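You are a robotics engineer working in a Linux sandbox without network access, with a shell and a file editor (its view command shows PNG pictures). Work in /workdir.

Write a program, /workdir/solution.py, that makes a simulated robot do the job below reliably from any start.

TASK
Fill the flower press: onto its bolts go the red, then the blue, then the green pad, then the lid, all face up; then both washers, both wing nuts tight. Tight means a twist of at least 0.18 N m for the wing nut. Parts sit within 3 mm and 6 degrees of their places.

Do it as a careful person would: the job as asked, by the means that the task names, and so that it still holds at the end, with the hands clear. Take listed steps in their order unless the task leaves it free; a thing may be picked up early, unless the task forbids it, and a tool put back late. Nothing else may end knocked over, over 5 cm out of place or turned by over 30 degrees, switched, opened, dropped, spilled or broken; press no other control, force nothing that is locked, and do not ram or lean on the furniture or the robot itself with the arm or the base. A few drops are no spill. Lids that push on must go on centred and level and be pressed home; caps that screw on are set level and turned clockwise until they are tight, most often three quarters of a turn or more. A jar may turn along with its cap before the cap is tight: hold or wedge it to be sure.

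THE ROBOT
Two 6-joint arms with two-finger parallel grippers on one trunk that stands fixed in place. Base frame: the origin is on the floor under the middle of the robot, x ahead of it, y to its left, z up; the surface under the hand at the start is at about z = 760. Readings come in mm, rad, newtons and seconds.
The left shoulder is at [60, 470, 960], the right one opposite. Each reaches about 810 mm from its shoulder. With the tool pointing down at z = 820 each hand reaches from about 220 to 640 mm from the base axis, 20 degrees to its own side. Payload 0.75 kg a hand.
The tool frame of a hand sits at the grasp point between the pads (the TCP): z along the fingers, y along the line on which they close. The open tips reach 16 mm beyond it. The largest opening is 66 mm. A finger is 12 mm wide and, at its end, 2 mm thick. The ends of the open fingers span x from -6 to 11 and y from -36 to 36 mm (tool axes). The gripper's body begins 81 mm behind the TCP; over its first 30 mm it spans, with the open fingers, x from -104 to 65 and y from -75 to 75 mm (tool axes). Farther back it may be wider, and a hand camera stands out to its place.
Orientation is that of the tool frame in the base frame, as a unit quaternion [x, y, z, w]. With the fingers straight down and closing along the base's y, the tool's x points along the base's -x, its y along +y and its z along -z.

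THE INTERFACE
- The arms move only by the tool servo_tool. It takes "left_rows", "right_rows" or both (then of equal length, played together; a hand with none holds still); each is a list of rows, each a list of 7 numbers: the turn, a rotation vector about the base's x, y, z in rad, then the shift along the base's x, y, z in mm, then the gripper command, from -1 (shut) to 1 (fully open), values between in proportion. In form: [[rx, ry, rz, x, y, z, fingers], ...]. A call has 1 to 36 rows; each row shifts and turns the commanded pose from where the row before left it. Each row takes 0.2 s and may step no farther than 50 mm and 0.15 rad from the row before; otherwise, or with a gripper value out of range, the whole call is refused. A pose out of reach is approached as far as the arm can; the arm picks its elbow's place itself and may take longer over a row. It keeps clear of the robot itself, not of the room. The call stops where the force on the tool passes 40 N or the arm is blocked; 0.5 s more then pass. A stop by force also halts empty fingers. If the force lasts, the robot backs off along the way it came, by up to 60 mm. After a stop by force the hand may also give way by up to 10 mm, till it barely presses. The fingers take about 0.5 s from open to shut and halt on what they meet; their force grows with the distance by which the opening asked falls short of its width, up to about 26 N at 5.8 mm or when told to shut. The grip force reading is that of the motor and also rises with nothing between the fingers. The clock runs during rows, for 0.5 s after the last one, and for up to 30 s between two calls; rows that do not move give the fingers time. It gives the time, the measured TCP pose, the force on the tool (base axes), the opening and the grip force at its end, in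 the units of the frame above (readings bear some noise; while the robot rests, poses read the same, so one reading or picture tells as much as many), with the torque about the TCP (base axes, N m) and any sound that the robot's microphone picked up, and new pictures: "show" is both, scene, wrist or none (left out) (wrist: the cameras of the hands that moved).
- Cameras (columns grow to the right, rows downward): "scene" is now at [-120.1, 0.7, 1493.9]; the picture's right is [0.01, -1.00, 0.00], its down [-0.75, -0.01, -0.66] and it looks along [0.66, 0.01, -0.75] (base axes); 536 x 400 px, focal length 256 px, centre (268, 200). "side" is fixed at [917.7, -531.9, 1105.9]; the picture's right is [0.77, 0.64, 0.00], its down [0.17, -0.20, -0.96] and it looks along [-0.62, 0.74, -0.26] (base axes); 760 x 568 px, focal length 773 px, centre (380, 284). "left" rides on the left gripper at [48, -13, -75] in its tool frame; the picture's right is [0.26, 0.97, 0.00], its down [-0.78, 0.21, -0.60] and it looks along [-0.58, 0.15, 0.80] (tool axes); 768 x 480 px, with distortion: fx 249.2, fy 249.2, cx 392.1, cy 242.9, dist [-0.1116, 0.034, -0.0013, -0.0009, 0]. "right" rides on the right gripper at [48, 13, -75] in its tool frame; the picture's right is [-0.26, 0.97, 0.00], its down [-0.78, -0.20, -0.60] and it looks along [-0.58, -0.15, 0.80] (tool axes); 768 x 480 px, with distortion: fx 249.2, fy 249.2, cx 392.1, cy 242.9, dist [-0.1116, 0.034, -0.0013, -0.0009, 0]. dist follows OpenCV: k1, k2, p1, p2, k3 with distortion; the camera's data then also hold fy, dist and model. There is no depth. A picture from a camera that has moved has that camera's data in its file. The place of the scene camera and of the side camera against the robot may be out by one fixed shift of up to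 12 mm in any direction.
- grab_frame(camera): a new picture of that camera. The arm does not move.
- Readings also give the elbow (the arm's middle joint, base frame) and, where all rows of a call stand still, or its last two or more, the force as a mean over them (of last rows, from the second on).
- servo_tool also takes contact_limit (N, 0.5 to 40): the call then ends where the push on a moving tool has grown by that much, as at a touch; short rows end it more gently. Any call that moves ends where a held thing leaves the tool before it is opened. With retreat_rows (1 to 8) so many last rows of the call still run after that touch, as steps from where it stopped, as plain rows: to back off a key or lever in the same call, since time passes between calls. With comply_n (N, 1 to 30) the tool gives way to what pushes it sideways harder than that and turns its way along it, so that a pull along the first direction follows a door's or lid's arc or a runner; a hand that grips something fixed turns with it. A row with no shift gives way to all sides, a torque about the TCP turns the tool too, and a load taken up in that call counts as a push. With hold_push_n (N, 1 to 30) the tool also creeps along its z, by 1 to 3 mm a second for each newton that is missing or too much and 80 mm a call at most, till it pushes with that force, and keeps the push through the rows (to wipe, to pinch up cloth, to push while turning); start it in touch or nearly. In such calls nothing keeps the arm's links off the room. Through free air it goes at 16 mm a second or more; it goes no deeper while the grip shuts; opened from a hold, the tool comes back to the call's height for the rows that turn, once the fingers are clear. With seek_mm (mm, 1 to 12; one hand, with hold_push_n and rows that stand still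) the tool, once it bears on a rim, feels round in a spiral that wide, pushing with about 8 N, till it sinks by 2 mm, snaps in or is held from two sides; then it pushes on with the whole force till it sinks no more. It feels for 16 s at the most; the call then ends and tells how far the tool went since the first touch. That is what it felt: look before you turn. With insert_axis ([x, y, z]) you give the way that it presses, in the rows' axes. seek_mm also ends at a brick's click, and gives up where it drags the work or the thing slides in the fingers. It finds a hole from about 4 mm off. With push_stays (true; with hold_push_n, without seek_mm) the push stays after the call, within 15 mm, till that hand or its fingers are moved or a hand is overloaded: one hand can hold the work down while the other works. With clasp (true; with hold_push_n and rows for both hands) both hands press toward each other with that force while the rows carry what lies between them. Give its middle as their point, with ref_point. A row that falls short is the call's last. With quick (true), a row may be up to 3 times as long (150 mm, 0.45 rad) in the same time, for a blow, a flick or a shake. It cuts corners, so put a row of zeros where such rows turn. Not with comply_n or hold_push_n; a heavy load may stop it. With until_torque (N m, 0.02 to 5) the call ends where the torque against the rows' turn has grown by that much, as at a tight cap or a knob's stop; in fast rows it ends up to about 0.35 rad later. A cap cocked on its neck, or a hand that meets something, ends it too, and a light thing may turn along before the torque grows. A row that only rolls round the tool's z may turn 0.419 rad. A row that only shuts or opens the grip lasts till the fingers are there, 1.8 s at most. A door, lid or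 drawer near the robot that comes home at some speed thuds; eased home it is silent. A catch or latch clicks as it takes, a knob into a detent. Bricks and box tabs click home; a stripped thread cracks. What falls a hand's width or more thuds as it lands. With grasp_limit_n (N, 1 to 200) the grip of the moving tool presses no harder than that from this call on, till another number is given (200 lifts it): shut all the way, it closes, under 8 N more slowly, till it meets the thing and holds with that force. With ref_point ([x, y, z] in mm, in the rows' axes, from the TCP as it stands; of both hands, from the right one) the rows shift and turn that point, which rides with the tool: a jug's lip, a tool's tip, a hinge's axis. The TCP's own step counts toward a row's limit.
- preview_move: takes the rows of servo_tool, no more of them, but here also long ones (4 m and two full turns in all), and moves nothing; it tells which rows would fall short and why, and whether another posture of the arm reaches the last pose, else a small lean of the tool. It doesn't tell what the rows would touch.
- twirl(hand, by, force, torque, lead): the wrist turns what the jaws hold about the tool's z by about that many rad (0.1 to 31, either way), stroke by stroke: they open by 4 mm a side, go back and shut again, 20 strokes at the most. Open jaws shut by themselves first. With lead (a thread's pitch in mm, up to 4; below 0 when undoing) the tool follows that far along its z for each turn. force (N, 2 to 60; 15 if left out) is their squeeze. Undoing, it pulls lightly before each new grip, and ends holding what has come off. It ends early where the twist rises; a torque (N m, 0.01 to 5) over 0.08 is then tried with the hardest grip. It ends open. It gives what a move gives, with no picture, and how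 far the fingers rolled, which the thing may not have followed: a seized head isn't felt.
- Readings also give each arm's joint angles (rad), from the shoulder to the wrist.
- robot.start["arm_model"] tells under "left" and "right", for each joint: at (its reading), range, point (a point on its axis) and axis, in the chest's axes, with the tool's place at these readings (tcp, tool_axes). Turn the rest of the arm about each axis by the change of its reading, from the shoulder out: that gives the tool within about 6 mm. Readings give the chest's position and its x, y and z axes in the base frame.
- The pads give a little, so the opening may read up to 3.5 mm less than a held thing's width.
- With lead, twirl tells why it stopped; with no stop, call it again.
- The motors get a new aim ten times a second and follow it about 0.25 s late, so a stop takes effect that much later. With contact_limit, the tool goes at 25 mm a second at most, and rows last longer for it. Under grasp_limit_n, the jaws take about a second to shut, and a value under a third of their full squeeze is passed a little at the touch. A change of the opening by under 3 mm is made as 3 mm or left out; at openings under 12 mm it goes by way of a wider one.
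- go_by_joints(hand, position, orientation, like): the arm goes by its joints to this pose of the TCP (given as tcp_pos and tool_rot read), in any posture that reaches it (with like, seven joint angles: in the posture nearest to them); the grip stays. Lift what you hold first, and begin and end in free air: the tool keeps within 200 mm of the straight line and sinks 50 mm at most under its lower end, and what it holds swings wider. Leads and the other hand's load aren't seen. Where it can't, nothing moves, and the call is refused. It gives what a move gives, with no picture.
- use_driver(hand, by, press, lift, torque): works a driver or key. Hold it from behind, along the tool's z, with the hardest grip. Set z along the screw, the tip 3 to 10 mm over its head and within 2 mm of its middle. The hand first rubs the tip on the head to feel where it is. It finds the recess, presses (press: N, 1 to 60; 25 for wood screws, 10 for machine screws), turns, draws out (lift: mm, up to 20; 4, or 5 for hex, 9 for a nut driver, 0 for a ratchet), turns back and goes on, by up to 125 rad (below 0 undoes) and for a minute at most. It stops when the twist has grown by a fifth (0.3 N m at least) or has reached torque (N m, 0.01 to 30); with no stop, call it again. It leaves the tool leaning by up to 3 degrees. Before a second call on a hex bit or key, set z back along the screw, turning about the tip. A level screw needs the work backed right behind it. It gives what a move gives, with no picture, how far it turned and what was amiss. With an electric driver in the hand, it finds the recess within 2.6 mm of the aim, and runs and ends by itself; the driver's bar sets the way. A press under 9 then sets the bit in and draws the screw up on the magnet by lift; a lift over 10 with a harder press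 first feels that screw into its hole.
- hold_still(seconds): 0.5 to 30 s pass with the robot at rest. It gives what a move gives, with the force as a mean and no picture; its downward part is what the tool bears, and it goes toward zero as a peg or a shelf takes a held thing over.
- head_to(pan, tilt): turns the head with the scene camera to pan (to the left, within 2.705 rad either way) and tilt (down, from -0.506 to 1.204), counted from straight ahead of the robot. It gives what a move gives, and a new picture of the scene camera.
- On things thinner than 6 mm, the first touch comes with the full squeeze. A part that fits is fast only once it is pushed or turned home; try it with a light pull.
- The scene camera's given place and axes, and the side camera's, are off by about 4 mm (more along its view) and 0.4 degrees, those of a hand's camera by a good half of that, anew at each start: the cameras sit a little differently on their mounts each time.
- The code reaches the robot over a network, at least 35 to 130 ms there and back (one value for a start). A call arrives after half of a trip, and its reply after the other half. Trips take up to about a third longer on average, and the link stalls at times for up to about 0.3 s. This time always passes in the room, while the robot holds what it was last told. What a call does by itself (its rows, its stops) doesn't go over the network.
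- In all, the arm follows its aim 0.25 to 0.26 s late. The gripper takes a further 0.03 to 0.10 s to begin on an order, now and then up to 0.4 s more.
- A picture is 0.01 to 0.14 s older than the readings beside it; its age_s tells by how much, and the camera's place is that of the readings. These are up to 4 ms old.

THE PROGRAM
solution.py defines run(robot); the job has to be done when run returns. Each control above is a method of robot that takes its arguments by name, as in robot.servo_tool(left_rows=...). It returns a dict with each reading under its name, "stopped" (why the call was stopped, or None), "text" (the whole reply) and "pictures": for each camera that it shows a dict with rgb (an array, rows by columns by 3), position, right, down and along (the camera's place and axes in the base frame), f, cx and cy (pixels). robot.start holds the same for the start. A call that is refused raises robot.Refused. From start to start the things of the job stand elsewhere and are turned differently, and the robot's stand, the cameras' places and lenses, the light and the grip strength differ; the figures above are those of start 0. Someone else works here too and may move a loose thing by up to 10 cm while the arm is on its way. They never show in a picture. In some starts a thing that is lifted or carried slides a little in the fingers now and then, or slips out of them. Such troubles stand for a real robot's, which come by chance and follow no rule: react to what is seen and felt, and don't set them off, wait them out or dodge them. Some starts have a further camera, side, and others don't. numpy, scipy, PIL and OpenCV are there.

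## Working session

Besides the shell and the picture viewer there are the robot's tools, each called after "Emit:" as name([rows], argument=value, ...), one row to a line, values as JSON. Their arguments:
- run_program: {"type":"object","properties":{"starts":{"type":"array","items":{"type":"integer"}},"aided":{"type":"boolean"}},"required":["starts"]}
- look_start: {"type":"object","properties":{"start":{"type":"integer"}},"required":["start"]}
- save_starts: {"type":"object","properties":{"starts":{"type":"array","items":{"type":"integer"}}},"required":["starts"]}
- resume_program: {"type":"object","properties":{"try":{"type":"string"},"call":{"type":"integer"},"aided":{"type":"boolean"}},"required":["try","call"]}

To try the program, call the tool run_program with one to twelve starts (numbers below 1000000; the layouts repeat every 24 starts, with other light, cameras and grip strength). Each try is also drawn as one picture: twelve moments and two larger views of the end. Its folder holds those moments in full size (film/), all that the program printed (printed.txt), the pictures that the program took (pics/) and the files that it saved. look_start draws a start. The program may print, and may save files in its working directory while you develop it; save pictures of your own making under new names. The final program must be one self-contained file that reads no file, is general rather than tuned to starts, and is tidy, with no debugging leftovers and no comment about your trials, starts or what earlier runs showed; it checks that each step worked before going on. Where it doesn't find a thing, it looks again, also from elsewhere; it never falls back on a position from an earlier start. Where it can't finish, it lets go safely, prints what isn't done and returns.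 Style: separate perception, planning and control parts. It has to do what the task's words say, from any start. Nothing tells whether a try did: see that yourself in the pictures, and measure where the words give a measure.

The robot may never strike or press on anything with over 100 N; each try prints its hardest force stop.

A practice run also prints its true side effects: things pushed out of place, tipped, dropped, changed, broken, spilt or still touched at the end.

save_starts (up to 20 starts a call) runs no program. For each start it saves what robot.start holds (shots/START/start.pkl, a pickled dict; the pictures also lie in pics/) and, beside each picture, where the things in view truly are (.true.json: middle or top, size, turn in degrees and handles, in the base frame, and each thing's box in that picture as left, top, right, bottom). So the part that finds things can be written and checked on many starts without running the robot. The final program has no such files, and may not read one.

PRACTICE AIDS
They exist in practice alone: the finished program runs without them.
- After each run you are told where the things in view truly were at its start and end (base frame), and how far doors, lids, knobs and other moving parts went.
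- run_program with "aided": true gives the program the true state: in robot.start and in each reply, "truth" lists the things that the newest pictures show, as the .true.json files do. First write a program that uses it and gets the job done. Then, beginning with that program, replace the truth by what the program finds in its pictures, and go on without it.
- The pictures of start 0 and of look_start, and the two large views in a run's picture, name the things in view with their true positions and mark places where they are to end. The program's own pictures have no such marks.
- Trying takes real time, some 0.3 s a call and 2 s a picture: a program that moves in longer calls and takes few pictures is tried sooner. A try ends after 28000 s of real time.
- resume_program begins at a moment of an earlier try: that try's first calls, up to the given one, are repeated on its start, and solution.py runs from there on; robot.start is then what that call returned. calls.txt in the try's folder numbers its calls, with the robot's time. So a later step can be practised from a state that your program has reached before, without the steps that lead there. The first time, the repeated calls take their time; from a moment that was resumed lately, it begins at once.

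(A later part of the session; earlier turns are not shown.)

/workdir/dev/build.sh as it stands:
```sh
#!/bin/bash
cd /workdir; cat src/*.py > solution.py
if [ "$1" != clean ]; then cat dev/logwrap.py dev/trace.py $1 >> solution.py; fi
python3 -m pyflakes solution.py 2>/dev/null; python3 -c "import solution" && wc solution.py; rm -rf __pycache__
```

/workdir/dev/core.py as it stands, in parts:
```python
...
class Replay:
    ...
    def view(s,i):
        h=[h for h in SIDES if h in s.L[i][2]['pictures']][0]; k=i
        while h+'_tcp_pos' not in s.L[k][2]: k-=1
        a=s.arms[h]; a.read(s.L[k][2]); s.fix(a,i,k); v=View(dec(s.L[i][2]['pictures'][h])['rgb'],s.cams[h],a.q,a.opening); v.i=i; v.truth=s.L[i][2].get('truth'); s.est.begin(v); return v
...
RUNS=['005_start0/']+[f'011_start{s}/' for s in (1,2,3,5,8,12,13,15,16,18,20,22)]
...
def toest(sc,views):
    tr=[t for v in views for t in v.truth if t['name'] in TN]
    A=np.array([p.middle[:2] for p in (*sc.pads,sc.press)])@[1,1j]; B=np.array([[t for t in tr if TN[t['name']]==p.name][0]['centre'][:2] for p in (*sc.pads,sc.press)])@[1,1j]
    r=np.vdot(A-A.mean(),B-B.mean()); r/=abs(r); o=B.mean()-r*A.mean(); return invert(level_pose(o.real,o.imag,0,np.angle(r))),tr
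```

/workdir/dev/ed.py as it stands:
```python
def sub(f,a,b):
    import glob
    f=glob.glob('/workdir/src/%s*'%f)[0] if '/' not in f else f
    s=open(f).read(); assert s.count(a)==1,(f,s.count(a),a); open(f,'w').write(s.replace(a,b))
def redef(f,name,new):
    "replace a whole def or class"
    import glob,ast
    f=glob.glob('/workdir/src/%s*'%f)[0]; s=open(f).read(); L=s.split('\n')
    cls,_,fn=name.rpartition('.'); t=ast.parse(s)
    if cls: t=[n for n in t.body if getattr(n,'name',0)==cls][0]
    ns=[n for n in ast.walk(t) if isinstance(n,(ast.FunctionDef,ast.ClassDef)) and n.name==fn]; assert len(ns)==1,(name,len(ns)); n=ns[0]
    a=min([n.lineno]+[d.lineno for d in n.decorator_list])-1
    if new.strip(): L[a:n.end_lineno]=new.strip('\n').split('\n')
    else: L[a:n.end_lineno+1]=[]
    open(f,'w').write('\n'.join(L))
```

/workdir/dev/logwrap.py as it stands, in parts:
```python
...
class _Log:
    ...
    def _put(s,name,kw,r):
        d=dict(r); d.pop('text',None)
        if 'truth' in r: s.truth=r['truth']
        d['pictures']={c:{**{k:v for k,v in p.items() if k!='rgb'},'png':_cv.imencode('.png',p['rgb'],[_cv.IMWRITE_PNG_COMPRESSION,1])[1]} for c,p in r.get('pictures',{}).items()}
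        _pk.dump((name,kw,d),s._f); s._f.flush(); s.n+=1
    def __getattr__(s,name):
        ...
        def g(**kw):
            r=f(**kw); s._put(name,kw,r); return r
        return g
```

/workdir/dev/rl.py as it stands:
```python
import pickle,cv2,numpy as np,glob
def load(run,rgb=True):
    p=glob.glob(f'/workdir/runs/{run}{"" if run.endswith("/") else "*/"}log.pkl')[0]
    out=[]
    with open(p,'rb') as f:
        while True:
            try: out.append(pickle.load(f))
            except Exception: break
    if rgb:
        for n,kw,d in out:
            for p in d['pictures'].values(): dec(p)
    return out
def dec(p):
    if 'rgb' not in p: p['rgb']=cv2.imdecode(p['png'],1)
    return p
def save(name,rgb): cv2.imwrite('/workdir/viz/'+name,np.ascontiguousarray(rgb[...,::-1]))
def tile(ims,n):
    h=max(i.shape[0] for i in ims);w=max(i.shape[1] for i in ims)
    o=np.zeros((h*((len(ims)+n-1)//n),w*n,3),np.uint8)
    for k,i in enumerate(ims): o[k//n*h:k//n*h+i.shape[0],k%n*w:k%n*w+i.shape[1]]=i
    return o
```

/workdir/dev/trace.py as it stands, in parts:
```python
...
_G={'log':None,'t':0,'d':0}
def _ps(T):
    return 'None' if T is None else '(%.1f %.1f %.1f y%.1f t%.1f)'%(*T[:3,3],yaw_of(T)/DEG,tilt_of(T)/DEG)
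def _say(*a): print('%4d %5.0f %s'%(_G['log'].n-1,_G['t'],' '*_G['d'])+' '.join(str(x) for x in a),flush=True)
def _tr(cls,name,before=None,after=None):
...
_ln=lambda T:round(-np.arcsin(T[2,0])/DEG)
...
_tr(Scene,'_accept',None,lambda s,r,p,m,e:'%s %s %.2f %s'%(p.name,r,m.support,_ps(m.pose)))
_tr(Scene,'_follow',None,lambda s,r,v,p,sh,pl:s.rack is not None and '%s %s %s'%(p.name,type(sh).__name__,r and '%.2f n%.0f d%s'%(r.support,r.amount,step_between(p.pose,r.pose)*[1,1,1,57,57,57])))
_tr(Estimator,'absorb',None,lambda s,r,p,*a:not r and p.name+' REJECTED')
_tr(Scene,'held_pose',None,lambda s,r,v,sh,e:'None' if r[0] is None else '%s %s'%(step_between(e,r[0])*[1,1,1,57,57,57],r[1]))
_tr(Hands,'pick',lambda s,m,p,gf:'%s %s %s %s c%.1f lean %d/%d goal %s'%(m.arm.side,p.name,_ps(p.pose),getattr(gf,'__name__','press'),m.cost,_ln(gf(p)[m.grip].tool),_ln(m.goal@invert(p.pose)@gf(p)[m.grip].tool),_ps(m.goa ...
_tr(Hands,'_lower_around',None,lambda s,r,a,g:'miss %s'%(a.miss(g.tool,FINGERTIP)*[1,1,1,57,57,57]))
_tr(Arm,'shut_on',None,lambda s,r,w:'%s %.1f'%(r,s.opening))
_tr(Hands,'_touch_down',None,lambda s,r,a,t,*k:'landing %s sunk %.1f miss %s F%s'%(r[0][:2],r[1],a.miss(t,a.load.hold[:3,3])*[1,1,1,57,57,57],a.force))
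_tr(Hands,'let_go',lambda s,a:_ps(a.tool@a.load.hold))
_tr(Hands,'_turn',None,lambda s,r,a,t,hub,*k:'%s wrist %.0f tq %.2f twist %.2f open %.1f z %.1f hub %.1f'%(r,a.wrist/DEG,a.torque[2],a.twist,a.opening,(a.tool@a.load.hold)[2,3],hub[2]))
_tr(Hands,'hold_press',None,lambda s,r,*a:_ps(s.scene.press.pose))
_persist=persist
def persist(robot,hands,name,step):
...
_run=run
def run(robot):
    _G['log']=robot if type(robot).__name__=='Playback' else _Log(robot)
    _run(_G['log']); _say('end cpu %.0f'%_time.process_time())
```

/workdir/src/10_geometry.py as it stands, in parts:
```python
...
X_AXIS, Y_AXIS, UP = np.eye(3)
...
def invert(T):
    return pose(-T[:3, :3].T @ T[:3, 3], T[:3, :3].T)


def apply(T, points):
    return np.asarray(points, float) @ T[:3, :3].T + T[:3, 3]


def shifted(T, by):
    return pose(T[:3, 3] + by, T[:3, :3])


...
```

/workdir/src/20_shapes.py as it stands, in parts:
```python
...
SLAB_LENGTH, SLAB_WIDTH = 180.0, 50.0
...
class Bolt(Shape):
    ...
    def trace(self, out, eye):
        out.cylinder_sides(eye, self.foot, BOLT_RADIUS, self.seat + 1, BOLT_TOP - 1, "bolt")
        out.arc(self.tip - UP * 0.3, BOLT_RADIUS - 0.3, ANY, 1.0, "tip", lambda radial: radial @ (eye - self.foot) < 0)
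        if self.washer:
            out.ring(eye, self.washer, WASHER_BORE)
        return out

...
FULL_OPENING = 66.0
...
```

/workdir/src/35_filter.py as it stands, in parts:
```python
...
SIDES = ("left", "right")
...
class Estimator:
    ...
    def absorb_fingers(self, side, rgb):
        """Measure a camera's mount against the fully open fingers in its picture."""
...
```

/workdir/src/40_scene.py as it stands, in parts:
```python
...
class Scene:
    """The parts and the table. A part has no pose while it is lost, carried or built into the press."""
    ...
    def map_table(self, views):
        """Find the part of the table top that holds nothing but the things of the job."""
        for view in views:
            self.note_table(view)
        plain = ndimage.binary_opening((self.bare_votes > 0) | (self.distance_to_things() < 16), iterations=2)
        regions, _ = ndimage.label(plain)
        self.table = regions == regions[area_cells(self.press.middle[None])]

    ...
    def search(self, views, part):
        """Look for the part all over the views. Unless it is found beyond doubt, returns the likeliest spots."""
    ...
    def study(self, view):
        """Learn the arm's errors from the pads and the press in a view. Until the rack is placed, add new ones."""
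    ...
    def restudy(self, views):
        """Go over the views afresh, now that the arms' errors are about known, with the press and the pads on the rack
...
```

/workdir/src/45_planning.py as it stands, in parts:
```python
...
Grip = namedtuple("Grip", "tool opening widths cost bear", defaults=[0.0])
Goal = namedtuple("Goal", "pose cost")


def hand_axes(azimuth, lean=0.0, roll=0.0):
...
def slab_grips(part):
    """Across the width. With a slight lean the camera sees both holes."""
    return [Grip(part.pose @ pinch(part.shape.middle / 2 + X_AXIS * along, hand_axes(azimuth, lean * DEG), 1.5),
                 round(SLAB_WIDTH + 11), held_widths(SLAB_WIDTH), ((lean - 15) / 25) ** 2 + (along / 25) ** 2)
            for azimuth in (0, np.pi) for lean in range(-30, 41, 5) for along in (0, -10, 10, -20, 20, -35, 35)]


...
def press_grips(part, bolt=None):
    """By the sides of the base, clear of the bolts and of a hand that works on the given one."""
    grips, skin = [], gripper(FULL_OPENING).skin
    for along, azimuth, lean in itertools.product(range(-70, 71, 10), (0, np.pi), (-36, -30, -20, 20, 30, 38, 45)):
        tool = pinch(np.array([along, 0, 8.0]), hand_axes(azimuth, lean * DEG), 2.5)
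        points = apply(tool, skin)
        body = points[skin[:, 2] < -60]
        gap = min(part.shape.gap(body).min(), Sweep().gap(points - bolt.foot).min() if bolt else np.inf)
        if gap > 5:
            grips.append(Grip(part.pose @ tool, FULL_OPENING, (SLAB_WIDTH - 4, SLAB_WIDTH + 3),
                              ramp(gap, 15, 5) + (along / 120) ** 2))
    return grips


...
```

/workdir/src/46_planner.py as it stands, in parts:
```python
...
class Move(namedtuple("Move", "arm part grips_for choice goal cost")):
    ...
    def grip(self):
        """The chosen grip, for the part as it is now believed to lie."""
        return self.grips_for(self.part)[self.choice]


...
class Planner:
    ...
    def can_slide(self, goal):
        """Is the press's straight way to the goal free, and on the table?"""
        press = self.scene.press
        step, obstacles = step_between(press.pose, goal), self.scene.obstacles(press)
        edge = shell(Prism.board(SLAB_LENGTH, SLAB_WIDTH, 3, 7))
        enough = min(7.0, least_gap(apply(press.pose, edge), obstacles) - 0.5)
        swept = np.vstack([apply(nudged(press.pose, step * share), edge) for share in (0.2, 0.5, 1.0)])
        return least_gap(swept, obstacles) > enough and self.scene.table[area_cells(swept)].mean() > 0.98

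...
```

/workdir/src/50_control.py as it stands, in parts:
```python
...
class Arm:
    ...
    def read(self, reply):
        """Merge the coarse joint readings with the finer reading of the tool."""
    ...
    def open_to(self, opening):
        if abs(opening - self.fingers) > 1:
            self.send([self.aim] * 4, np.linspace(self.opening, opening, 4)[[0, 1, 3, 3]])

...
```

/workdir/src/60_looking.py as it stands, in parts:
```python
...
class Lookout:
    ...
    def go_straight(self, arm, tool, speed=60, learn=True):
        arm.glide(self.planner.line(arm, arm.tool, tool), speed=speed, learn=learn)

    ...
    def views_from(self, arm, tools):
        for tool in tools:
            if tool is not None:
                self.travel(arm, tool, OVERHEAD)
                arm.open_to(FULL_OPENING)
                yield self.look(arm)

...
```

```bash
cd /workdir && python3 - <<'E'
import sys; sys.path.insert(0,'dev')
from ed import *
sub('45','''Goal = namedtuple("Goal", "pose cost")
''','''Goal = namedtuple("Goal", "pose cost")
SLAB_OPENING = 61
''')
sub('45',"round(SLAB_WIDTH + 11), held","SLAB_OPENING, held")
sub('45',"Grip(part.pose @ tool, FULL_OPENING,","Grip(part.pose @ tool, SLAB_OPENING,")
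sub('65',"""            arm.open_to(FULL_OPENING)
            self.go_straight(arm, shifted(arm.tool, UP * 60)""","""            arm.open_to(SLAB_OPENING)
            self.go_straight(arm, shifted(arm.tool, UP * 60)""")
sub('46',"enough = min(7.0,","enough = min(12.0,")
f='/workdir/dev/trace.py'
s=open(f).read()
s=s.replace("lambda s,m,p,gf:'%s %s %s %s c%.1f lean %d/%d goal %s'%(m.arm.side,p.name,_ps(p.pose),getattr(gf,'__name__','press'),m.cost,_ln(gf(p)[m.grip].tool),_ln(m.goal@invert(p.pose)@gf(p)[m.grip].tool),_ps(m.goal))","lambda s,m:'%s %s %s %s c%.1f lean %d/%d goal %s'%(m.arm.side,m.part.name,_ps(m.part.pose),getattr(m.grips_for,'__name__','press'),m.cost,_ln(m.grip.tool),_ln(m.goal@invert(m.part.pose)@m.grip.tool),_ps(m.goal))")
s=s.replace("'landing %s sunk %.1f miss %s F%s'%(r[0][:2],r[1],","'landing %s miss %s F%s'%(r[:2],")
s=s.replace("_tr(Hands,'let_go'","_tr(Hands,'depth_on',None,lambda s,r,*a:'%.1f'%r)\n_tr(Arm,'reset_aim',None,lambda s,r:'%s %s'%(s.side,s.adrift))\n_tr(Hands,'let_go'")
s=s.replace("s.rack is not None and","s.bare_votes.any() and").replace("not r and p.name+' REJECTED'","not r and _G['t']>150 and p.name+' REJECTED'")
s=s.replace("for x in a),flush=True)","for x in a),flush=True,file=_G.get('f'))")
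s=s.replace("    _run(_G['log']);","    if _G['log'] is not robot: _G['f']=open('trace.txt','w')\n    _run(_G['log']);")
s=s.replace("_persist=persist","""_print=print
def print(*a,**k):
    _print(*a,**k)
    if 'file' not in k and 'f' in _G: _say('!!',*a)
_persist=persist""")
open(f,'w').write(s)
f='/workdir/dev/logwrap.py'
s=open(f).read().split('\n'); s=[l for l in s if '_AM' not in l]; s='\n'.join(s)
s=s.replace("            r=f(**kw); s._put(name,kw,r); return r","            try: r=f(**kw)\n            except s.Refused as e: s._put(name,kw,{'refused':str(e)}); raise\n            s._put(name,kw,r); return r").replace("d.pop('text',None)","d['text']=d.get('text','')[:260]")
open(f,'w').write(s)
E
cat > /tmp/t10.py <<'E'
exec(open('/workdir/dev/core.py').read())
for run in (RUNS[1:]+['024_start0/'])[int(sys.argv[1])::2]:
    R=Replay(run); sc=Scene({h:a.kin for h,a in R.arms.items()},R.cams); R.est=sc.estimator
    for h in SIDES: sc.estimator.absorb_fingers(h,R.L[0][2]['pictures'][h]['rgb'])
    vs=[sc.study(R.view(i)) for i in R.idx[:22]]
    drop=int(run[-2])%4
    if drop<3: sc.pads[drop].pose=None
    t=time.time(); ok=sc.restudy(vs); sc.map_table(vs)
    if drop<3: sc.search(vs,sc.pads[drop])
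    E,tr=toest(sc,vs); b=[t for v in vs for t in v.truth if t['name']=='drying board'][0]
    print(run,ok,drop,[p.sure for p in sc.pads],(sc.rack[:3,3]-apply(E,b['centre']))[:2],[(len(sc.search(vs,p))==0) for p in (sc.lid,*sc.washers,*sc.nuts)],'%.0fs'%(time.time()-t),flush=True)
E
export OMP_NUM_THREADS=1 OPENBLAS_NUM_THREADS=1; (python3 /tmp/t10.py 0 > /tmp/d1.txt 2>&1 &  python3 /tmp/t10.py 1 > /tmp/d2.txt 2>&1; wait); cat /tmp/d1.txt /tmp/d2.txt | cut -c1-200;  (python3 dev/dry.py 0.1 $(seq 24 35) > /tmp/d1.txt 2>&1 &  python3 dev/dry.py 0.1 $(seq 36 47) > /tmp/d2.txt 2>&1; wait); cat /tmp/d1.txt /tmp/d2.txt | grep -a "Setb\|Error" | cut -c1-330
```

```text
011_start1/ True 1 [True, True, True] [-0.04 -0.5 ] [False, True, True, True, False] 45s
011_start3/ True 3 [True, True, True] [-0.53  0.21] [True, False, False, True, False] 46s
011_start8/ True 0 [True, True, True] [ 0.1  -0.37] [True, True, True, True, True] 26s
011_start13/ True 3 [True, True, True] [-0.1  -0.46] [True, True, False, False, False] 56s
011_start16/ True 2 [True, True, True] [0.39 0.07] [False, True, False, True, False] 58s
011_start20/ True 0 [True, True, True] [0.08 0.03] [False, True, True, True, True] 32s
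024_start0/ True 0 [True, True, True] [-0.32  0.79] [True, True, True, True, True] 18s
011_start2/ True 2 [True, True, True] [0.03 0.1 ] [True, True, False, True, True] 20s
011_start5/ True 1 [True, True, True] [-0.56  0.13] [True, True, False, True, True] 19s
011_start12/ True 2 [True, True, True] [0.16 0.07] [True, True, False, True, True] 20s
011_start15/ True 1 [True, True, True] [-0.22  0.08] [True, True, False, True, False] 44s
011_start18/ True 0 [True, True, True] [0.33 0.67] [False, True, True, True, False] 63s
011_start22/ True 2 [True, True, True] [-0.04 -0.16] [True, True, True, True, False] 48s
```

```bash
cd /workdir && dev/build.sh && (nohup bash -c 'for i in $(seq 1 200); do free -m | awk "/Mem/{print \$7}"; sleep 20; done' > /tmp/mem.txt 2>&1 &)
```

```text
  2599  14689 127448 solution.py
```

Emit:
run_program(starts=[25,26,27,32,36,37,39,40,42,44], aided=true)

```text
start 25: the program ran to its end; ended at 3304 s after 1918 calls; force stops 0; side effects: none; picture: runs/025_start25/film.png
truly, at the start (base frame, mm): flower press base middle [460.0, 101.0, 794.0], turned -90.0 degrees; poppy pad middle [293.0, -7.0, 777.0], turned -93.0 degrees; cornflower pad middle [383.0, 202.0, 777.0], turned -93.0 degrees; blotter pad middle [305.0, 207.0, 777.0], turned -93.0 degrees; flower press lid middle [370.0, -90.0, 777.0], turned -81.0 degrees; thick washer middle [479.0, 252.0, 763.0], turned -89.0 degrees; thick washer middle [453.0, -56.0, 763.0], turned -116.0 degrees; wing nut middle [488.0, 269.0, 766.0], turned 159.0 degrees; wing nut middle [465.0, -110.0, 766.0], turned -2.0 degrees; drying board middle [338.0, 98.0, 766.0], turned -93.0 degrees; sketchbook cover middle [699.0, -240.0, 762.0], turned to 180.0 degrees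 (shut 0.0, open 180.0); round brush middle [564.0, -475.0, 775.0], turned 90.0 degrees; large paper block middle [755.0, -15.0, 765.0], turned -87.0 degrees
truly, at the end (base frame, mm): flower press base middle [448.0, -1.0, 794.0], turned -90.0 degrees; poppy pad middle [448.0, -1.0, 778.0], turned -90.0 degrees; cornflower pad middle [448.0, -1.0, 787.0], turned 90.0 degrees; blotter pad middle [449.0, -1.0, 796.0], turned 90.0 degrees; flower press lid middle [447.0, -2.0, 807.0], turned -90.0 degrees; thick washer middle [448.0, 73.0, 816.0], turned -165.0 degrees; thick washer middle [448.0, -74.0, 816.0], turned -76.0 degrees; wing nut middle [473.0, 273.0, 769.0], turned -58.0 degrees; wing nut middle [459.0, -163.0, 769.0], turned -130.0 degrees; round brush middle [564.0, -475.0, 775.0], turned 90.0 degrees; drying board middle [338.0, 98.0, 766.0], turned -93.0 degrees
truly, parts that move: sketchbook cover turns from 0 (shut) to 180 (open) degrees: 180 at the start, 180 to 180 on the way, 180 at the end; painted page turns from 0 (shut) to 180 (open) degrees: -0 at the start, -0 to -0 on the way, -0 at the end
Setback in 'stand the wing nuts up': stopped in row 6 (left hand): the held thing left the tool; the commanded pose is now the measured one
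Setback in 'tighten the right wing nut': the wing nut won't go over the bolt
Setback in 'tighten the right wing nut': the wing nut won't go over the bolt
Setback in 'tighten the right wing nut': the wing nut won't go over the bolt
Setback in 'tighten the right wing nut': the wing nut won't go over the bolt
Setback in 'tighten the right wing nut': the wing nut won't go over the bolt
Setback in 'tighten the right wing nut': the wing nut won't go over the bolt
Setback in 'tighten the right wing nut': the wing nut won't go over the bolt
Not done: tighten the right wing nut; tighten the left wing nut; slide the press back to its place

start 26: the program ran to its end; ended at 1182 s after 594 calls; force stops 0; side effects: none; picture: runs/025_start26/film.png
truly, at the start (base frame, mm): flower press base middle [492.0, 62.0, 794.0], turned -90.0 degrees; poppy pad middle [338.0, -45.0, 777.0], turned -90.0 degrees; cornflower pad middle [416.0, 169.0, 777.0], turned -90.0 degrees; blotter pad middle [338.0, 169.0, 777.0], turned -90.0 degrees; flower press lid middle [496.0, -210.0, 766.0], turned -84.0 degrees; thick washer middle [521.0, 202.0, 763.0], turned -75.0 degrees; thick washer middle [426.0, -203.0, 763.0], turned 66.0 degrees; wing nut middle [666.0, 52.0, 766.0], turned -43.0 degrees; wing nut middle [516.0, -56.0, 766.0], turned -30.0 degrees; drying board middle [377.0, 62.0, 766.0], turned -90.0 degrees
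truly, at the end (base frame, mm): flower press base middle [490.0, 62.0, 794.0], turned -90.0 degrees; poppy pad middle [489.0, 62.0, 778.0], turned -90.0 degrees; cornflower pad middle [490.0, 61.0, 787.0], turned 90.0 degrees; blotter pad middle [490.0, 61.0, 796.0], turned 90.0 degrees; flower press lid middle [489.0, -209.0, 766.0], turned -82.0 degrees; thick washer middle [521.0, 202.0, 763.0], turned -75.0 degrees; thick washer middle [426.0, -203.0, 763.0], turned 66.0 degrees; wing nut middle [666.0, 52.0, 766.0], turned -43.0 degrees; wing nut middle [516.0, -56.0, 766.0], turned -30.0 degrees; round brush middle [614.0, -525.0, 775.0], turned 90.0 degrees
truly, parts that move: sketchbook cover turns from 0 (shut) to 180 (open) degrees: 180 at the start, 180 to 180 on the way, 180 at the end; painted page turns from 0 (shut) to 180 (open) degrees: -0 at the start, -0 to -0 on the way, -0 at the end
Setback in 'find the parts': the views don't agree
Setback in 'put the lid on': the press is no longer where it was
Setback in 'put the lid on': the press is no longer where it was
Setback in 'put the lid on': the press is no longer where it was
Setback in 'put the lid on': the press is no longer where it was
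Setback in 'put the lid on': the press is no longer where it was
Setback in 'put the lid on': the press is no longer where it was
Setback in 'put the lid on': the press is no longer where it was
Not done: put the lid on; find both washers; put the left washer on; put the right washer on; find both wing nuts; stand the wing nuts up; tighten the right wing nut; tighten the left wing nut; slide the press back to its place

start 27: the program ran to its end; ended at 1071 s after 517 calls; force stops 0; side effects: none; picture: runs/025_start27/film.png
truly, at the start (base frame, mm): flower press base middle [442.0, 112.0, 794.0], turned -90.0 degrees; poppy pad middle [285.0, 7.0, 777.0], turned -91.0 degrees; cornflower pad middle [368.0, 219.0, 777.0], turned -91.0 degrees; blotter pad middle [290.0, 221.0, 777.0], turned -91.0 degrees; flower press lid middle [440.0, -62.0, 776.0], turned -180.0 degrees; thick washer middle [432.0, -25.0, 763.0], turned -101.0 degrees; wing nut middle [520.0, 60.0, 766.0], turned 85.0 degrees; wing nut middle [444.0, -130.0, 766.0], turned -64.0 degrees; drying board middle [327.0, 113.0, 766.0], turned -91.0 degrees; sketchbook cover middle [699.0, -240.0, 762.0], turned to 180.0 degrees (shut 0.0, open 180.0)
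truly, at the end (base frame, mm): flower press base middle [441.0, 113.0, 794.0], turned -90.0 degrees; poppy pad middle [441.0, 112.0, 778.0], turned -89.0 degrees; cornflower pad middle [442.0, 112.0, 787.0], turned 90.0 degrees; blotter pad middle [441.0, 112.0, 796.0], turned 90.0 degrees; flower press lid middle [447.0, -73.0, 775.0], turned 180.0 degrees; thick washer middle [432.0, -25.0, 763.0], turned -101.0 degrees; wing nut middle [520.0, 60.0, 766.0], turned 85.0 degrees; wing nut middle [444.0, -130.0, 766.0], turned -64.0 degrees; round brush middle [564.0, -475.0, 775.0], turned 90.0 degrees; drying board middle [327.0, 113.0, 766.0], turned -91.0 degrees
truly, parts that move: sketchbook cover turns from 0 (shut) to 180 (open) degrees: 180 at the start, 180 to 180 on the way, 180 at the end; painted page turns from 0 (shut) to 180 (open) degrees: -0 at the start, -0 to -0 on the way, -0 at the end
Setback in 'put the lid on': the press is no longer where it was
Setback in 'put the lid on': the press is no longer where it was
Setback in 'put the lid on': the press is no longer where it was
Setback in 'put the lid on': the press is no longer where it was
Setback in 'put the lid on': the press is no longer where it was
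Setback in 'put the lid on': the press is no longer where it was
Setback in 'put the lid on': the press is no longer where it was
Not done: put the lid on; find both washers; put the left washer on; put the right washer on; find both wing nuts; stand the wing nuts up; tighten the right wing nut; tighten the left wing nut; slide the press back to its place

start 32: the program ran to its end; ended at 2896 s after 1646 calls; force stops 0; side effects: none; picture: runs/025_start32/film.png
truly, at the start (base frame, mm): flower press base middle [497.0, 56.0, 794.0], turned -92.0 degrees; poppy pad middle [335.0, -53.0, 777.0], turned -91.0 degrees; cornflower pad middle [417.0, 160.0, 777.0], turned -91.0 degrees; blotter pad middle [339.0, 161.0, 777.0], turned -91.0 degrees; flower press lid middle [418.0, -188.0, 773.0], turned 94.0 degrees; thick washer middle [493.0, 198.0, 763.0], turned 33.0 degrees; thick washer middle [489.0, -68.0, 763.0], turned -79.0 degrees; wing nut middle [598.0, 65.0, 766.0], turned -53.0 degrees; wing nut middle [521.0, -161.0, 769.0], turned -14.0 degrees; drying board middle [376.0, 54.0, 766.0], turned -91.0 degrees; sketchbook cover middle [749.0, -290.0, 762.0], turned to 180.0 degrees (shut 0.0, open 180.0)
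truly, at the end (base frame, mm): flower press base middle [490.0, 45.0, 794.0], turned -93.0 degrees; poppy pad middle [490.0, 44.0, 778.0], turned -93.0 degrees; cornflower pad middle [489.0, 46.0, 787.0], turned -94.0 degrees; blotter pad middle [490.0, 45.0, 796.0], turned 86.0 degrees; flower press lid middle [489.0, 46.0, 807.0], turned -94.0 degrees; thick washer middle [494.0, 119.0, 816.0], turned 33.0 degrees; thick washer middle [485.0, -28.0, 816.0], turned -116.0 degrees; wing nut middle [494.0, 119.0, 829.0], turned -32.0 degrees; wing nut middle [485.0, -29.0, 829.0], turned 51.0 degrees; round brush middle [614.0, -525.0, 775.0], turned 90.0 degrees
truly, parts that move: sketchbook cover turns from 0 (shut) to 180 (open) degrees: 180 at the start, 180 to 180 on the way, 180 at the end; painted page turns from 0 (shut) to 180 (open) degrees: -0 at the start, -0 to -0 on the way, -0 at the end
Setback in 'tighten the right wing nut': the wing nut won't go over the bolt
Setback in 'tighten the right wing nut': the wing nut won't go over the bolt
Setback in 'tighten the right wing nut': the wing nut won't go over the bolt
Setback in 'slide the press back to its place': the press is no longer where it was
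Setback in 'slide the press back to its place': the press is no longer where it was
Setback in 'slide the press back to its place': the press is no longer where it was
Setback in 'slide the press back to its place': the press is no longer where it was
Setback in 'slide the press back to its place': the press is no longer where it was
Setback in 'slide the press back to its place': the press is no longer where it was
Setback in 'slide the press back to its place': the press is no longer where it was
Not done: slide the press back to its place

start 36: the program ran to its end; ended at 1643 s after 859 calls; force stops 0; side effects: none; picture: runs/025_start36/film.png
truly, at the start (base frame, mm): flower press base middle [439.0, 100.0, 794.0], turned -92.0 degrees; poppy pad middle [284.0, -4.0, 777.0], turned -89.0 degrees; cornflower pad middle [358.0, 212.0, 777.0], turned -89.0 degrees; blotter pad middle [280.0, 210.0, 777.0], turned -89.0 degrees; flower press lid middle [452.0, -35.0, 774.0], turned 177.0 degrees; thick washer middle [466.0, 219.0, 763.0], turned -97.0 degrees; thick washer middle [461.0, -167.0, 763.0], turned 112.0 degrees; wing nut middle [525.0, 200.0, 766.0], turned -44.0 degrees; wing nut middle [308.0, -144.0, 766.0], turned -13.0 degrees; drying board middle [321.0, 104.0, 766.0], turned -89.0 degrees; sketchbook cover middle [699.0, -240.0, 762.0], turned to 180.0 degrees (shut 0.0, open 180.0)
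truly, at the end (base frame, mm): flower press base middle [438.0, 100.0, 794.0], turned -93.0 degrees; poppy pad middle [438.0, 101.0, 778.0], turned -93.0 degrees; cornflower pad middle [437.0, 99.0, 787.0], turned 87.0 degrees; blotter pad middle [438.0, 100.0, 796.0], turned 87.0 degrees; flower press lid middle [438.0, 100.0, 807.0], turned 87.0 degrees; thick washer middle [442.0, 174.0, 816.0], turned -58.0 degrees; thick washer middle [434.0, 27.0, 816.0], turned 65.0 degrees; wing nut middle [442.0, 174.0, 829.0], turned 165.0 degrees; wing nut middle [434.0, 27.0, 829.0], turned -118.0 degrees; round brush middle [564.0, -475.0, 775.0], turned 90.0 degrees; drying board middle [321.0, 104.0, 766.0], turned -89.0 degrees
truly, parts that move: sketchbook cover turns from 0 (shut) to 180 (open) degrees: 180 at the start, 180 to 180 on the way, 180 at the end; painted page turns from 0 (shut) to 180 (open) degrees: -0 at the start, -0 to -0 on the way, -0 at the end
Setback in 'tighten the right wing nut': a pose is out of the right arm's reach
The press is filled and both wing nuts are tight.

start 37: the program ran to its end; ended at 1669 s after 824 calls; force stops 0; side effects: none; picture: runs/025_start37/film.png
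truly, at the start (base frame, mm): flower press base middle [500.0, 61.0, 794.0], turned -95.0 degrees; poppy pad middle [332.0, -35.0, 777.0], turned -92.0 degrees; cornflower pad middle [418.0, 176.0, 777.0], turned -92.0 degrees; blotter pad middle [340.0, 179.0, 777.0], turned -92.0 degrees; flower press lid middle [410.0, -38.0, 779.0], turned -92.0 degrees; thick washer middle [482.0, -67.0, 763.0], turned 120.0 degrees; thick washer middle [492.0, -136.0, 763.0], turned -100.0 degrees; wing nut middle [635.0, 189.0, 766.0], turned -13.0 degrees; wing nut middle [486.0, -174.0, 766.0], turned 8.0 degrees; drying board middle [375.0, 71.0, 766.0], turned -92.0 degrees; sketchbook cover middle [749.0, -290.0, 762.0], turned to 180.0 degrees (shut 0.0, open 180.0)
truly, at the end (base frame, mm): flower press base middle [492.0, 62.0, 794.0], turned -96.0 degrees; poppy pad middle [492.0, 62.0, 778.0], turned -96.0 degrees; cornflower pad middle [491.0, 63.0, 787.0], turned -96.0 degrees; blotter pad middle [492.0, 62.0, 796.0], turned 84.0 degrees; flower press lid middle [491.0, 62.0, 807.0], turned -96.0 degrees; thick washer middle [500.0, 135.0, 816.0], turned 135.0 degrees; thick washer middle [484.0, -12.0, 816.0], turned -136.0 degrees; wing nut middle [500.0, 135.0, 829.0], turned -48.0 degrees; wing nut middle [484.0, -12.0, 829.0], turned -150.0 degrees; round brush middle [614.0, -525.0, 775.0], turned 90.0 degrees; drying board middle [375.0, 71.0, 766.0], turned -92.0 degrees
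truly, parts that move: sketchbook cover turns from 0 (shut) to 180 (open) degrees: 180 at the start, 180 to 180 on the way, 180 at the end; painted page turns from 0 (shut) to 180 (open) degrees: -0 at the start, -0 to -0 on the way, -0 at the end
Setback in 'put the red pad on': the press is no longer where it was
The press is filled and both wing nuts are tight.

start 39: the program ran to its end; ended at 2950 s after 1520 calls; force stops 0; side effects: none; picture: runs/025_start39/film.png
truly, at the start (base frame, mm): flower press base middle [519.0, 52.0, 794.0], turned -96.0 degrees; poppy pad middle [338.0, -45.0, 777.0], turned -90.0 degrees; cornflower pad middle [416.0, 169.0, 777.0], turned -90.0 degrees; blotter pad middle [338.0, 169.0, 777.0], turned -90.0 degrees; flower press lid middle [487.0, -199.0, 766.0], turned -3.0 degrees; thick washer middle [510.0, 191.0, 763.0], turned 158.0 degrees; thick washer middle [385.0, -183.0, 763.0], turned -133.0 degrees; wing nut middle [662.0, 231.0, 766.0], turned -170.0 degrees; wing nut middle [504.0, -140.0, 766.0], turned 6.0 degrees; drying board middle [377.0, 62.0, 766.0], turned -90.0 degrees
truly, at the end (base frame, mm): flower press base middle [501.0, 67.0, 794.0], turned -96.0 degrees; poppy pad middle [501.0, 67.0, 778.0], turned -96.0 degrees; cornflower pad middle [502.0, 67.0, 787.0], turned 84.0 degrees; blotter pad middle [501.0, 68.0, 796.0], turned 83.0 degrees; flower press lid middle [501.0, 67.0, 807.0], turned 83.0 degrees; thick washer middle [508.0, 140.0, 816.0], turned 154.0 degrees; thick washer middle [493.0, -7.0, 816.0], turned 27.0 degrees; wing nut middle [509.0, 140.0, 829.0], turned -49.0 degrees; wing nut middle [492.0, -7.0, 829.0], turned -120.0 degrees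; round brush middle [614.0, -525.0, 775.0], turned 90.0 degrees; drying board middle [377.0, 62.0, 766.0], turned -90.0 degrees
truly, parts that move: sketchbook cover turns from 0 (shut) to 180 (open) degrees: 180 at the start, 180 to 180 on the way, 180 at the end; painted page turns from 0 (shut) to 180 (open) degrees: -0 at the start, -0 to -0 on the way, -0 at the end; top art cabinet drawer slides from 0 (shut) to 415 (open) mm: 0 at the start, 0 to 0 on the way, 0 at the end
Setback in 'stand the wing nuts up': stopped in row 3 (left hand): the held thing left the tool; the commanded pose is now the measured one
Setback in 'stand the wing nuts up': the fingers missed the wing nut
Setback in 'stand the wing nuts up': stopped in row 3 (left hand): the held thing left the tool; the commanded pose is now the measured one
Setback in 'stand the wing nuts up': stopped in row 5 (left hand): the held thing left the tool; the commanded pose is now the measured one
Setback in 'stand the wing nuts up': stopped in row 8 (left hand): the held thing left the tool; the commanded pose is now the measured one
Setback in 'tighten the left wing nut': a pose is out of the left arm's reach
Setback in 'tighten the left wing nut': stopped in row 13 (left hand): the held thing left the tool; the commanded pose is now the measured one
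Setback in 'tighten the left wing nut': the hand can't get at the wing nut
Setback in 'tighten the left wing nut': the wing nut is no longer where it was
Setback in 'slide the press back to its place': the press is no longer where it was
Setback in 'slide the press back to its place': the press is no longer where it was
Setback in 'slide the press back to its place': the press is no longer where it was
Setback in 'slide the press back to its place': the press is no longer where it was
Setback in 'slide the press back to its place': the press is no longer where it was
Setback in 'slide the press back to its place': the press is no longer where it was
Setback in 'slide the press back to its place': the press is no longer where it was
Not done: slide the press back to its place

start 40: the program ran to its end; ended at 1512 s after 766 calls; force stops 0; side effects: none; picture: runs/025_start40/film.png
truly, at the start (base frame, mm): flower press base middle [465.0, 73.0, 794.0], turned -86.0 degrees; poppy pad middle [280.0, -14.0, 777.0], turned -91.0 degrees; cornflower pad middle [363.0, 198.0, 777.0], turned -91.0 degrees; blotter pad middle [285.0, 200.0, 777.0], turned -91.0 degrees; flower press lid middle [345.0, -84.0, 778.0], turned 91.0 degrees; thick washer middle [449.0, 213.0, 763.0], turned 32.0 degrees; thick washer middle [469.0, -173.0, 763.0], turned -88.0 degrees; wing nut middle [475.0, 279.0, 766.0], turned 97.0 degrees; wing nut middle [428.0, -80.0, 766.0], turned 110.0 degrees; drying board middle [321.0, 92.0, 766.0], turned -91.0 degrees; sketchbook cover middle [699.0, -240.0, 762.0], turned to 180.0 degrees (shut 0.0, open 180.0); round brush middle [564.0, -475.0, 775.0], turned 90.0 degrees
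truly, at the end (base frame, mm): flower press base middle [467.0, 74.0, 794.0], turned -87.0 degrees; poppy pad middle [468.0, 73.0, 778.0], turned 93.0 degrees; cornflower pad middle [467.0, 73.0, 787.0], turned 93.0 degrees; blotter pad middle [467.0, 73.0, 796.0], turned 94.0 degrees; flower press lid middle [467.0, 73.0, 807.0], turned 94.0 degrees; thick washer middle [463.0, 147.0, 816.0], turned 26.0 degrees; thick washer middle [472.0, 0.0, 816.0], turned -21.0 degrees; wing nut middle [463.0, 147.0, 829.0], turned -54.0 degrees; wing nut middle [472.0, 0.0, 829.0], turned -120.0 degrees; round brush middle [564.0, -475.0, 775.0], turned 90.0 degrees; drying board middle [321.0, 92.0, 766.0], turned -91.0 degrees
truly, parts that move: sketchbook cover turns from 0 (shut) to 180 (open) degrees: 180 at the start, 180 to 180 on the way, 180 at the end; painted page turns from 0 (shut) to 180 (open) degrees: -0 at the start, -0 to -0 on the way, -0 at the end
The press is filled and both wing nuts are tight.

start 42: the program ran to its end; ended at 1690 s after 864 calls; force stops 0; side effects: none; picture: runs/025_start42/film.png
truly, at the start (base frame, mm): flower press base middle [448.0, 72.0, 794.0], turned -78.0 degrees; poppy pad middle [282.0, -65.0, 777.0], turned -89.0 degrees; cornflower pad middle [357.0, 150.0, 777.0], turned -89.0 degrees; blotter pad middle [279.0, 149.0, 777.0], turned -89.0 degrees; flower press lid middle [360.0, -64.0, 779.0], turned -89.0 degrees; thick washer middle [445.0, 199.0, 763.0], turned -75.0 degrees; thick washer middle [401.0, -199.0, 763.0], turned 13.0 degrees; wing nut middle [591.0, 13.0, 766.0], turned 155.0 degrees; wing nut middle [446.0, -96.0, 766.0], turned -15.0 degrees; drying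 board middle [319.0, 42.0, 766.0], turned -89.0 degrees
truly, at the end (base frame, mm): flower press base middle [451.0, 72.0, 794.0], turned -78.0 degrees; poppy pad middle [451.0, 72.0, 778.0], turned -77.0 degrees; cornflower pad middle [451.0, 72.0, 787.0], turned 102.0 degrees; blotter pad middle [450.0, 72.0, 796.0], turned 102.0 degrees; flower press lid middle [451.0, 73.0, 807.0], turned -78.0 degrees; thick washer middle [434.0, 144.0, 816.0], turned -33.0 degrees; thick washer middle [466.0, 0.0, 816.0], turned 85.0 degrees; wing nut middle [435.0, 144.0, 829.0], turned -27.0 degrees; wing nut middle [467.0, 0.0, 829.0], turned -5.0 degrees; round brush middle [564.0, -525.0, 775.0], turned 90.0 degrees
truly, parts that move: sketchbook cover turns from 0 (shut) to 180 (open) degrees: 180 at the start, 180 to 180 on the way, 180 at the end; painted page turns from 0 (shut) to 180 (open) degrees: -0 at the start, -0 to -0 on the way, -0 at the end
Setback in 'stand the wing nuts up': stopped in row 3 (left hand): the held thing left the tool; the commanded pose is now the measured one
The press is filled and both wing nuts are tight.

start 44: the program ran to its end; ended at 976 s after 447 calls; force stops 0; side effects: none; picture: runs/025_start44/film.png
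truly, at the start (base frame, mm): flower press base middle [442.0, 112.0, 794.0], turned -90.0 degrees; poppy pad middle [280.0, -31.0, 777.0], turned -92.0 degrees; cornflower pad middle [364.0, 181.0, 777.0], turned -92.0 degrees; blotter pad middle [286.0, 183.0, 777.0], turned -92.0 degrees; flower press lid middle [386.0, -134.0, 775.0], turned 89.0 degrees; thick washer middle [431.0, 241.0, 763.0], turned 8.0 degrees; thick washer middle [443.0, -154.0, 763.0], turned -137.0 degrees; wing nut middle [544.0, 128.0, 766.0], turned 124.0 degrees; wing nut middle [452.0, -77.0, 766.0], turned 53.0 degrees; drying board middle [322.0, 75.0, 766.0], turned -92.0 degrees
truly, at the end (base frame, mm): flower press base middle [441.0, 115.0, 794.0], turned -90.0 degrees; poppy pad middle [441.0, 114.0, 778.0], turned -90.0 degrees; cornflower pad middle [441.0, 114.0, 787.0], turned 90.0 degrees; blotter pad middle [440.0, 115.0, 796.0], turned 90.0 degrees; flower press lid middle [395.0, -137.0, 774.0], turned 89.0 degrees; thick washer middle [431.0, 241.0, 763.0], turned 8.0 degrees; thick washer middle [443.0, -154.0, 763.0], turned -137.0 degrees; wing nut middle [544.0, 128.0, 766.0], turned 124.0 degrees; wing nut middle [452.0, -77.0, 766.0], turned 53.0 degrees; round brush middle [564.0, -475.0, 775.0], turned 90.0 degrees; drying board middle [322.0, 75.0, 766.0], turned -92.0 degrees
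truly, parts that move: sketchbook cover turns from 0 (shut) to 180 (open) degrees: 180 at the start, 180 to 180 on the way, 180 at the end; painted page turns from 0 (shut) to 180 (open) degrees: -0 at the start, -0 to -0 on the way, -0 at the end
Setback in 'put the lid on': the press is no longer where it was
Setback in 'put the lid on': the press is no longer where it was
Setback in 'put the lid on': the press is no longer where it was
Setback in 'put the lid on': the press is no longer where it was
Setback in 'put the lid on': the press is no longer where it was
Setback in 'put the lid on': no hand can get at the lid
Setback in 'put the lid on': no hand can get at the lid
Not done: put the lid on; find both washers; put the left washer on; put the right washer on; find both wing nuts; stand the wing nuts up; tighten the right wing nut; tighten the left wing nut; slide the press back to its place
```

```bash
cd /workdir; ls; wc -l src/*.py; ls runs | tail -20; tail -3 /tmp/mem.txt
```

```text
dev
pics
runs
shots
solution.py
src
start0
viz
    20 src/00_head.py
   107 src/10_geometry.py
    75 src/15_kinematics.py
   394 src/20_shapes.py
   278 src/30_pictures.py
   134 src/35_filter.py
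   322 src/40_scene.py
    84 src/45_planning.py
   302 src/46_planner.py
   192 src/50_control.py
   133 src/60_looking.py
   289 src/65_handling.py
   203 src/70_job.py
  2533 total
017_start0
018_start0
019_start0
020_start0
021_start0
022_start0
023_start0
023_start4
024_start0
024_start4
025_start25
025_start26
025_start27
025_start32
025_start36
025_start37
025_start39
025_start40
025_start42
025_start44
3268
3271
3271
```

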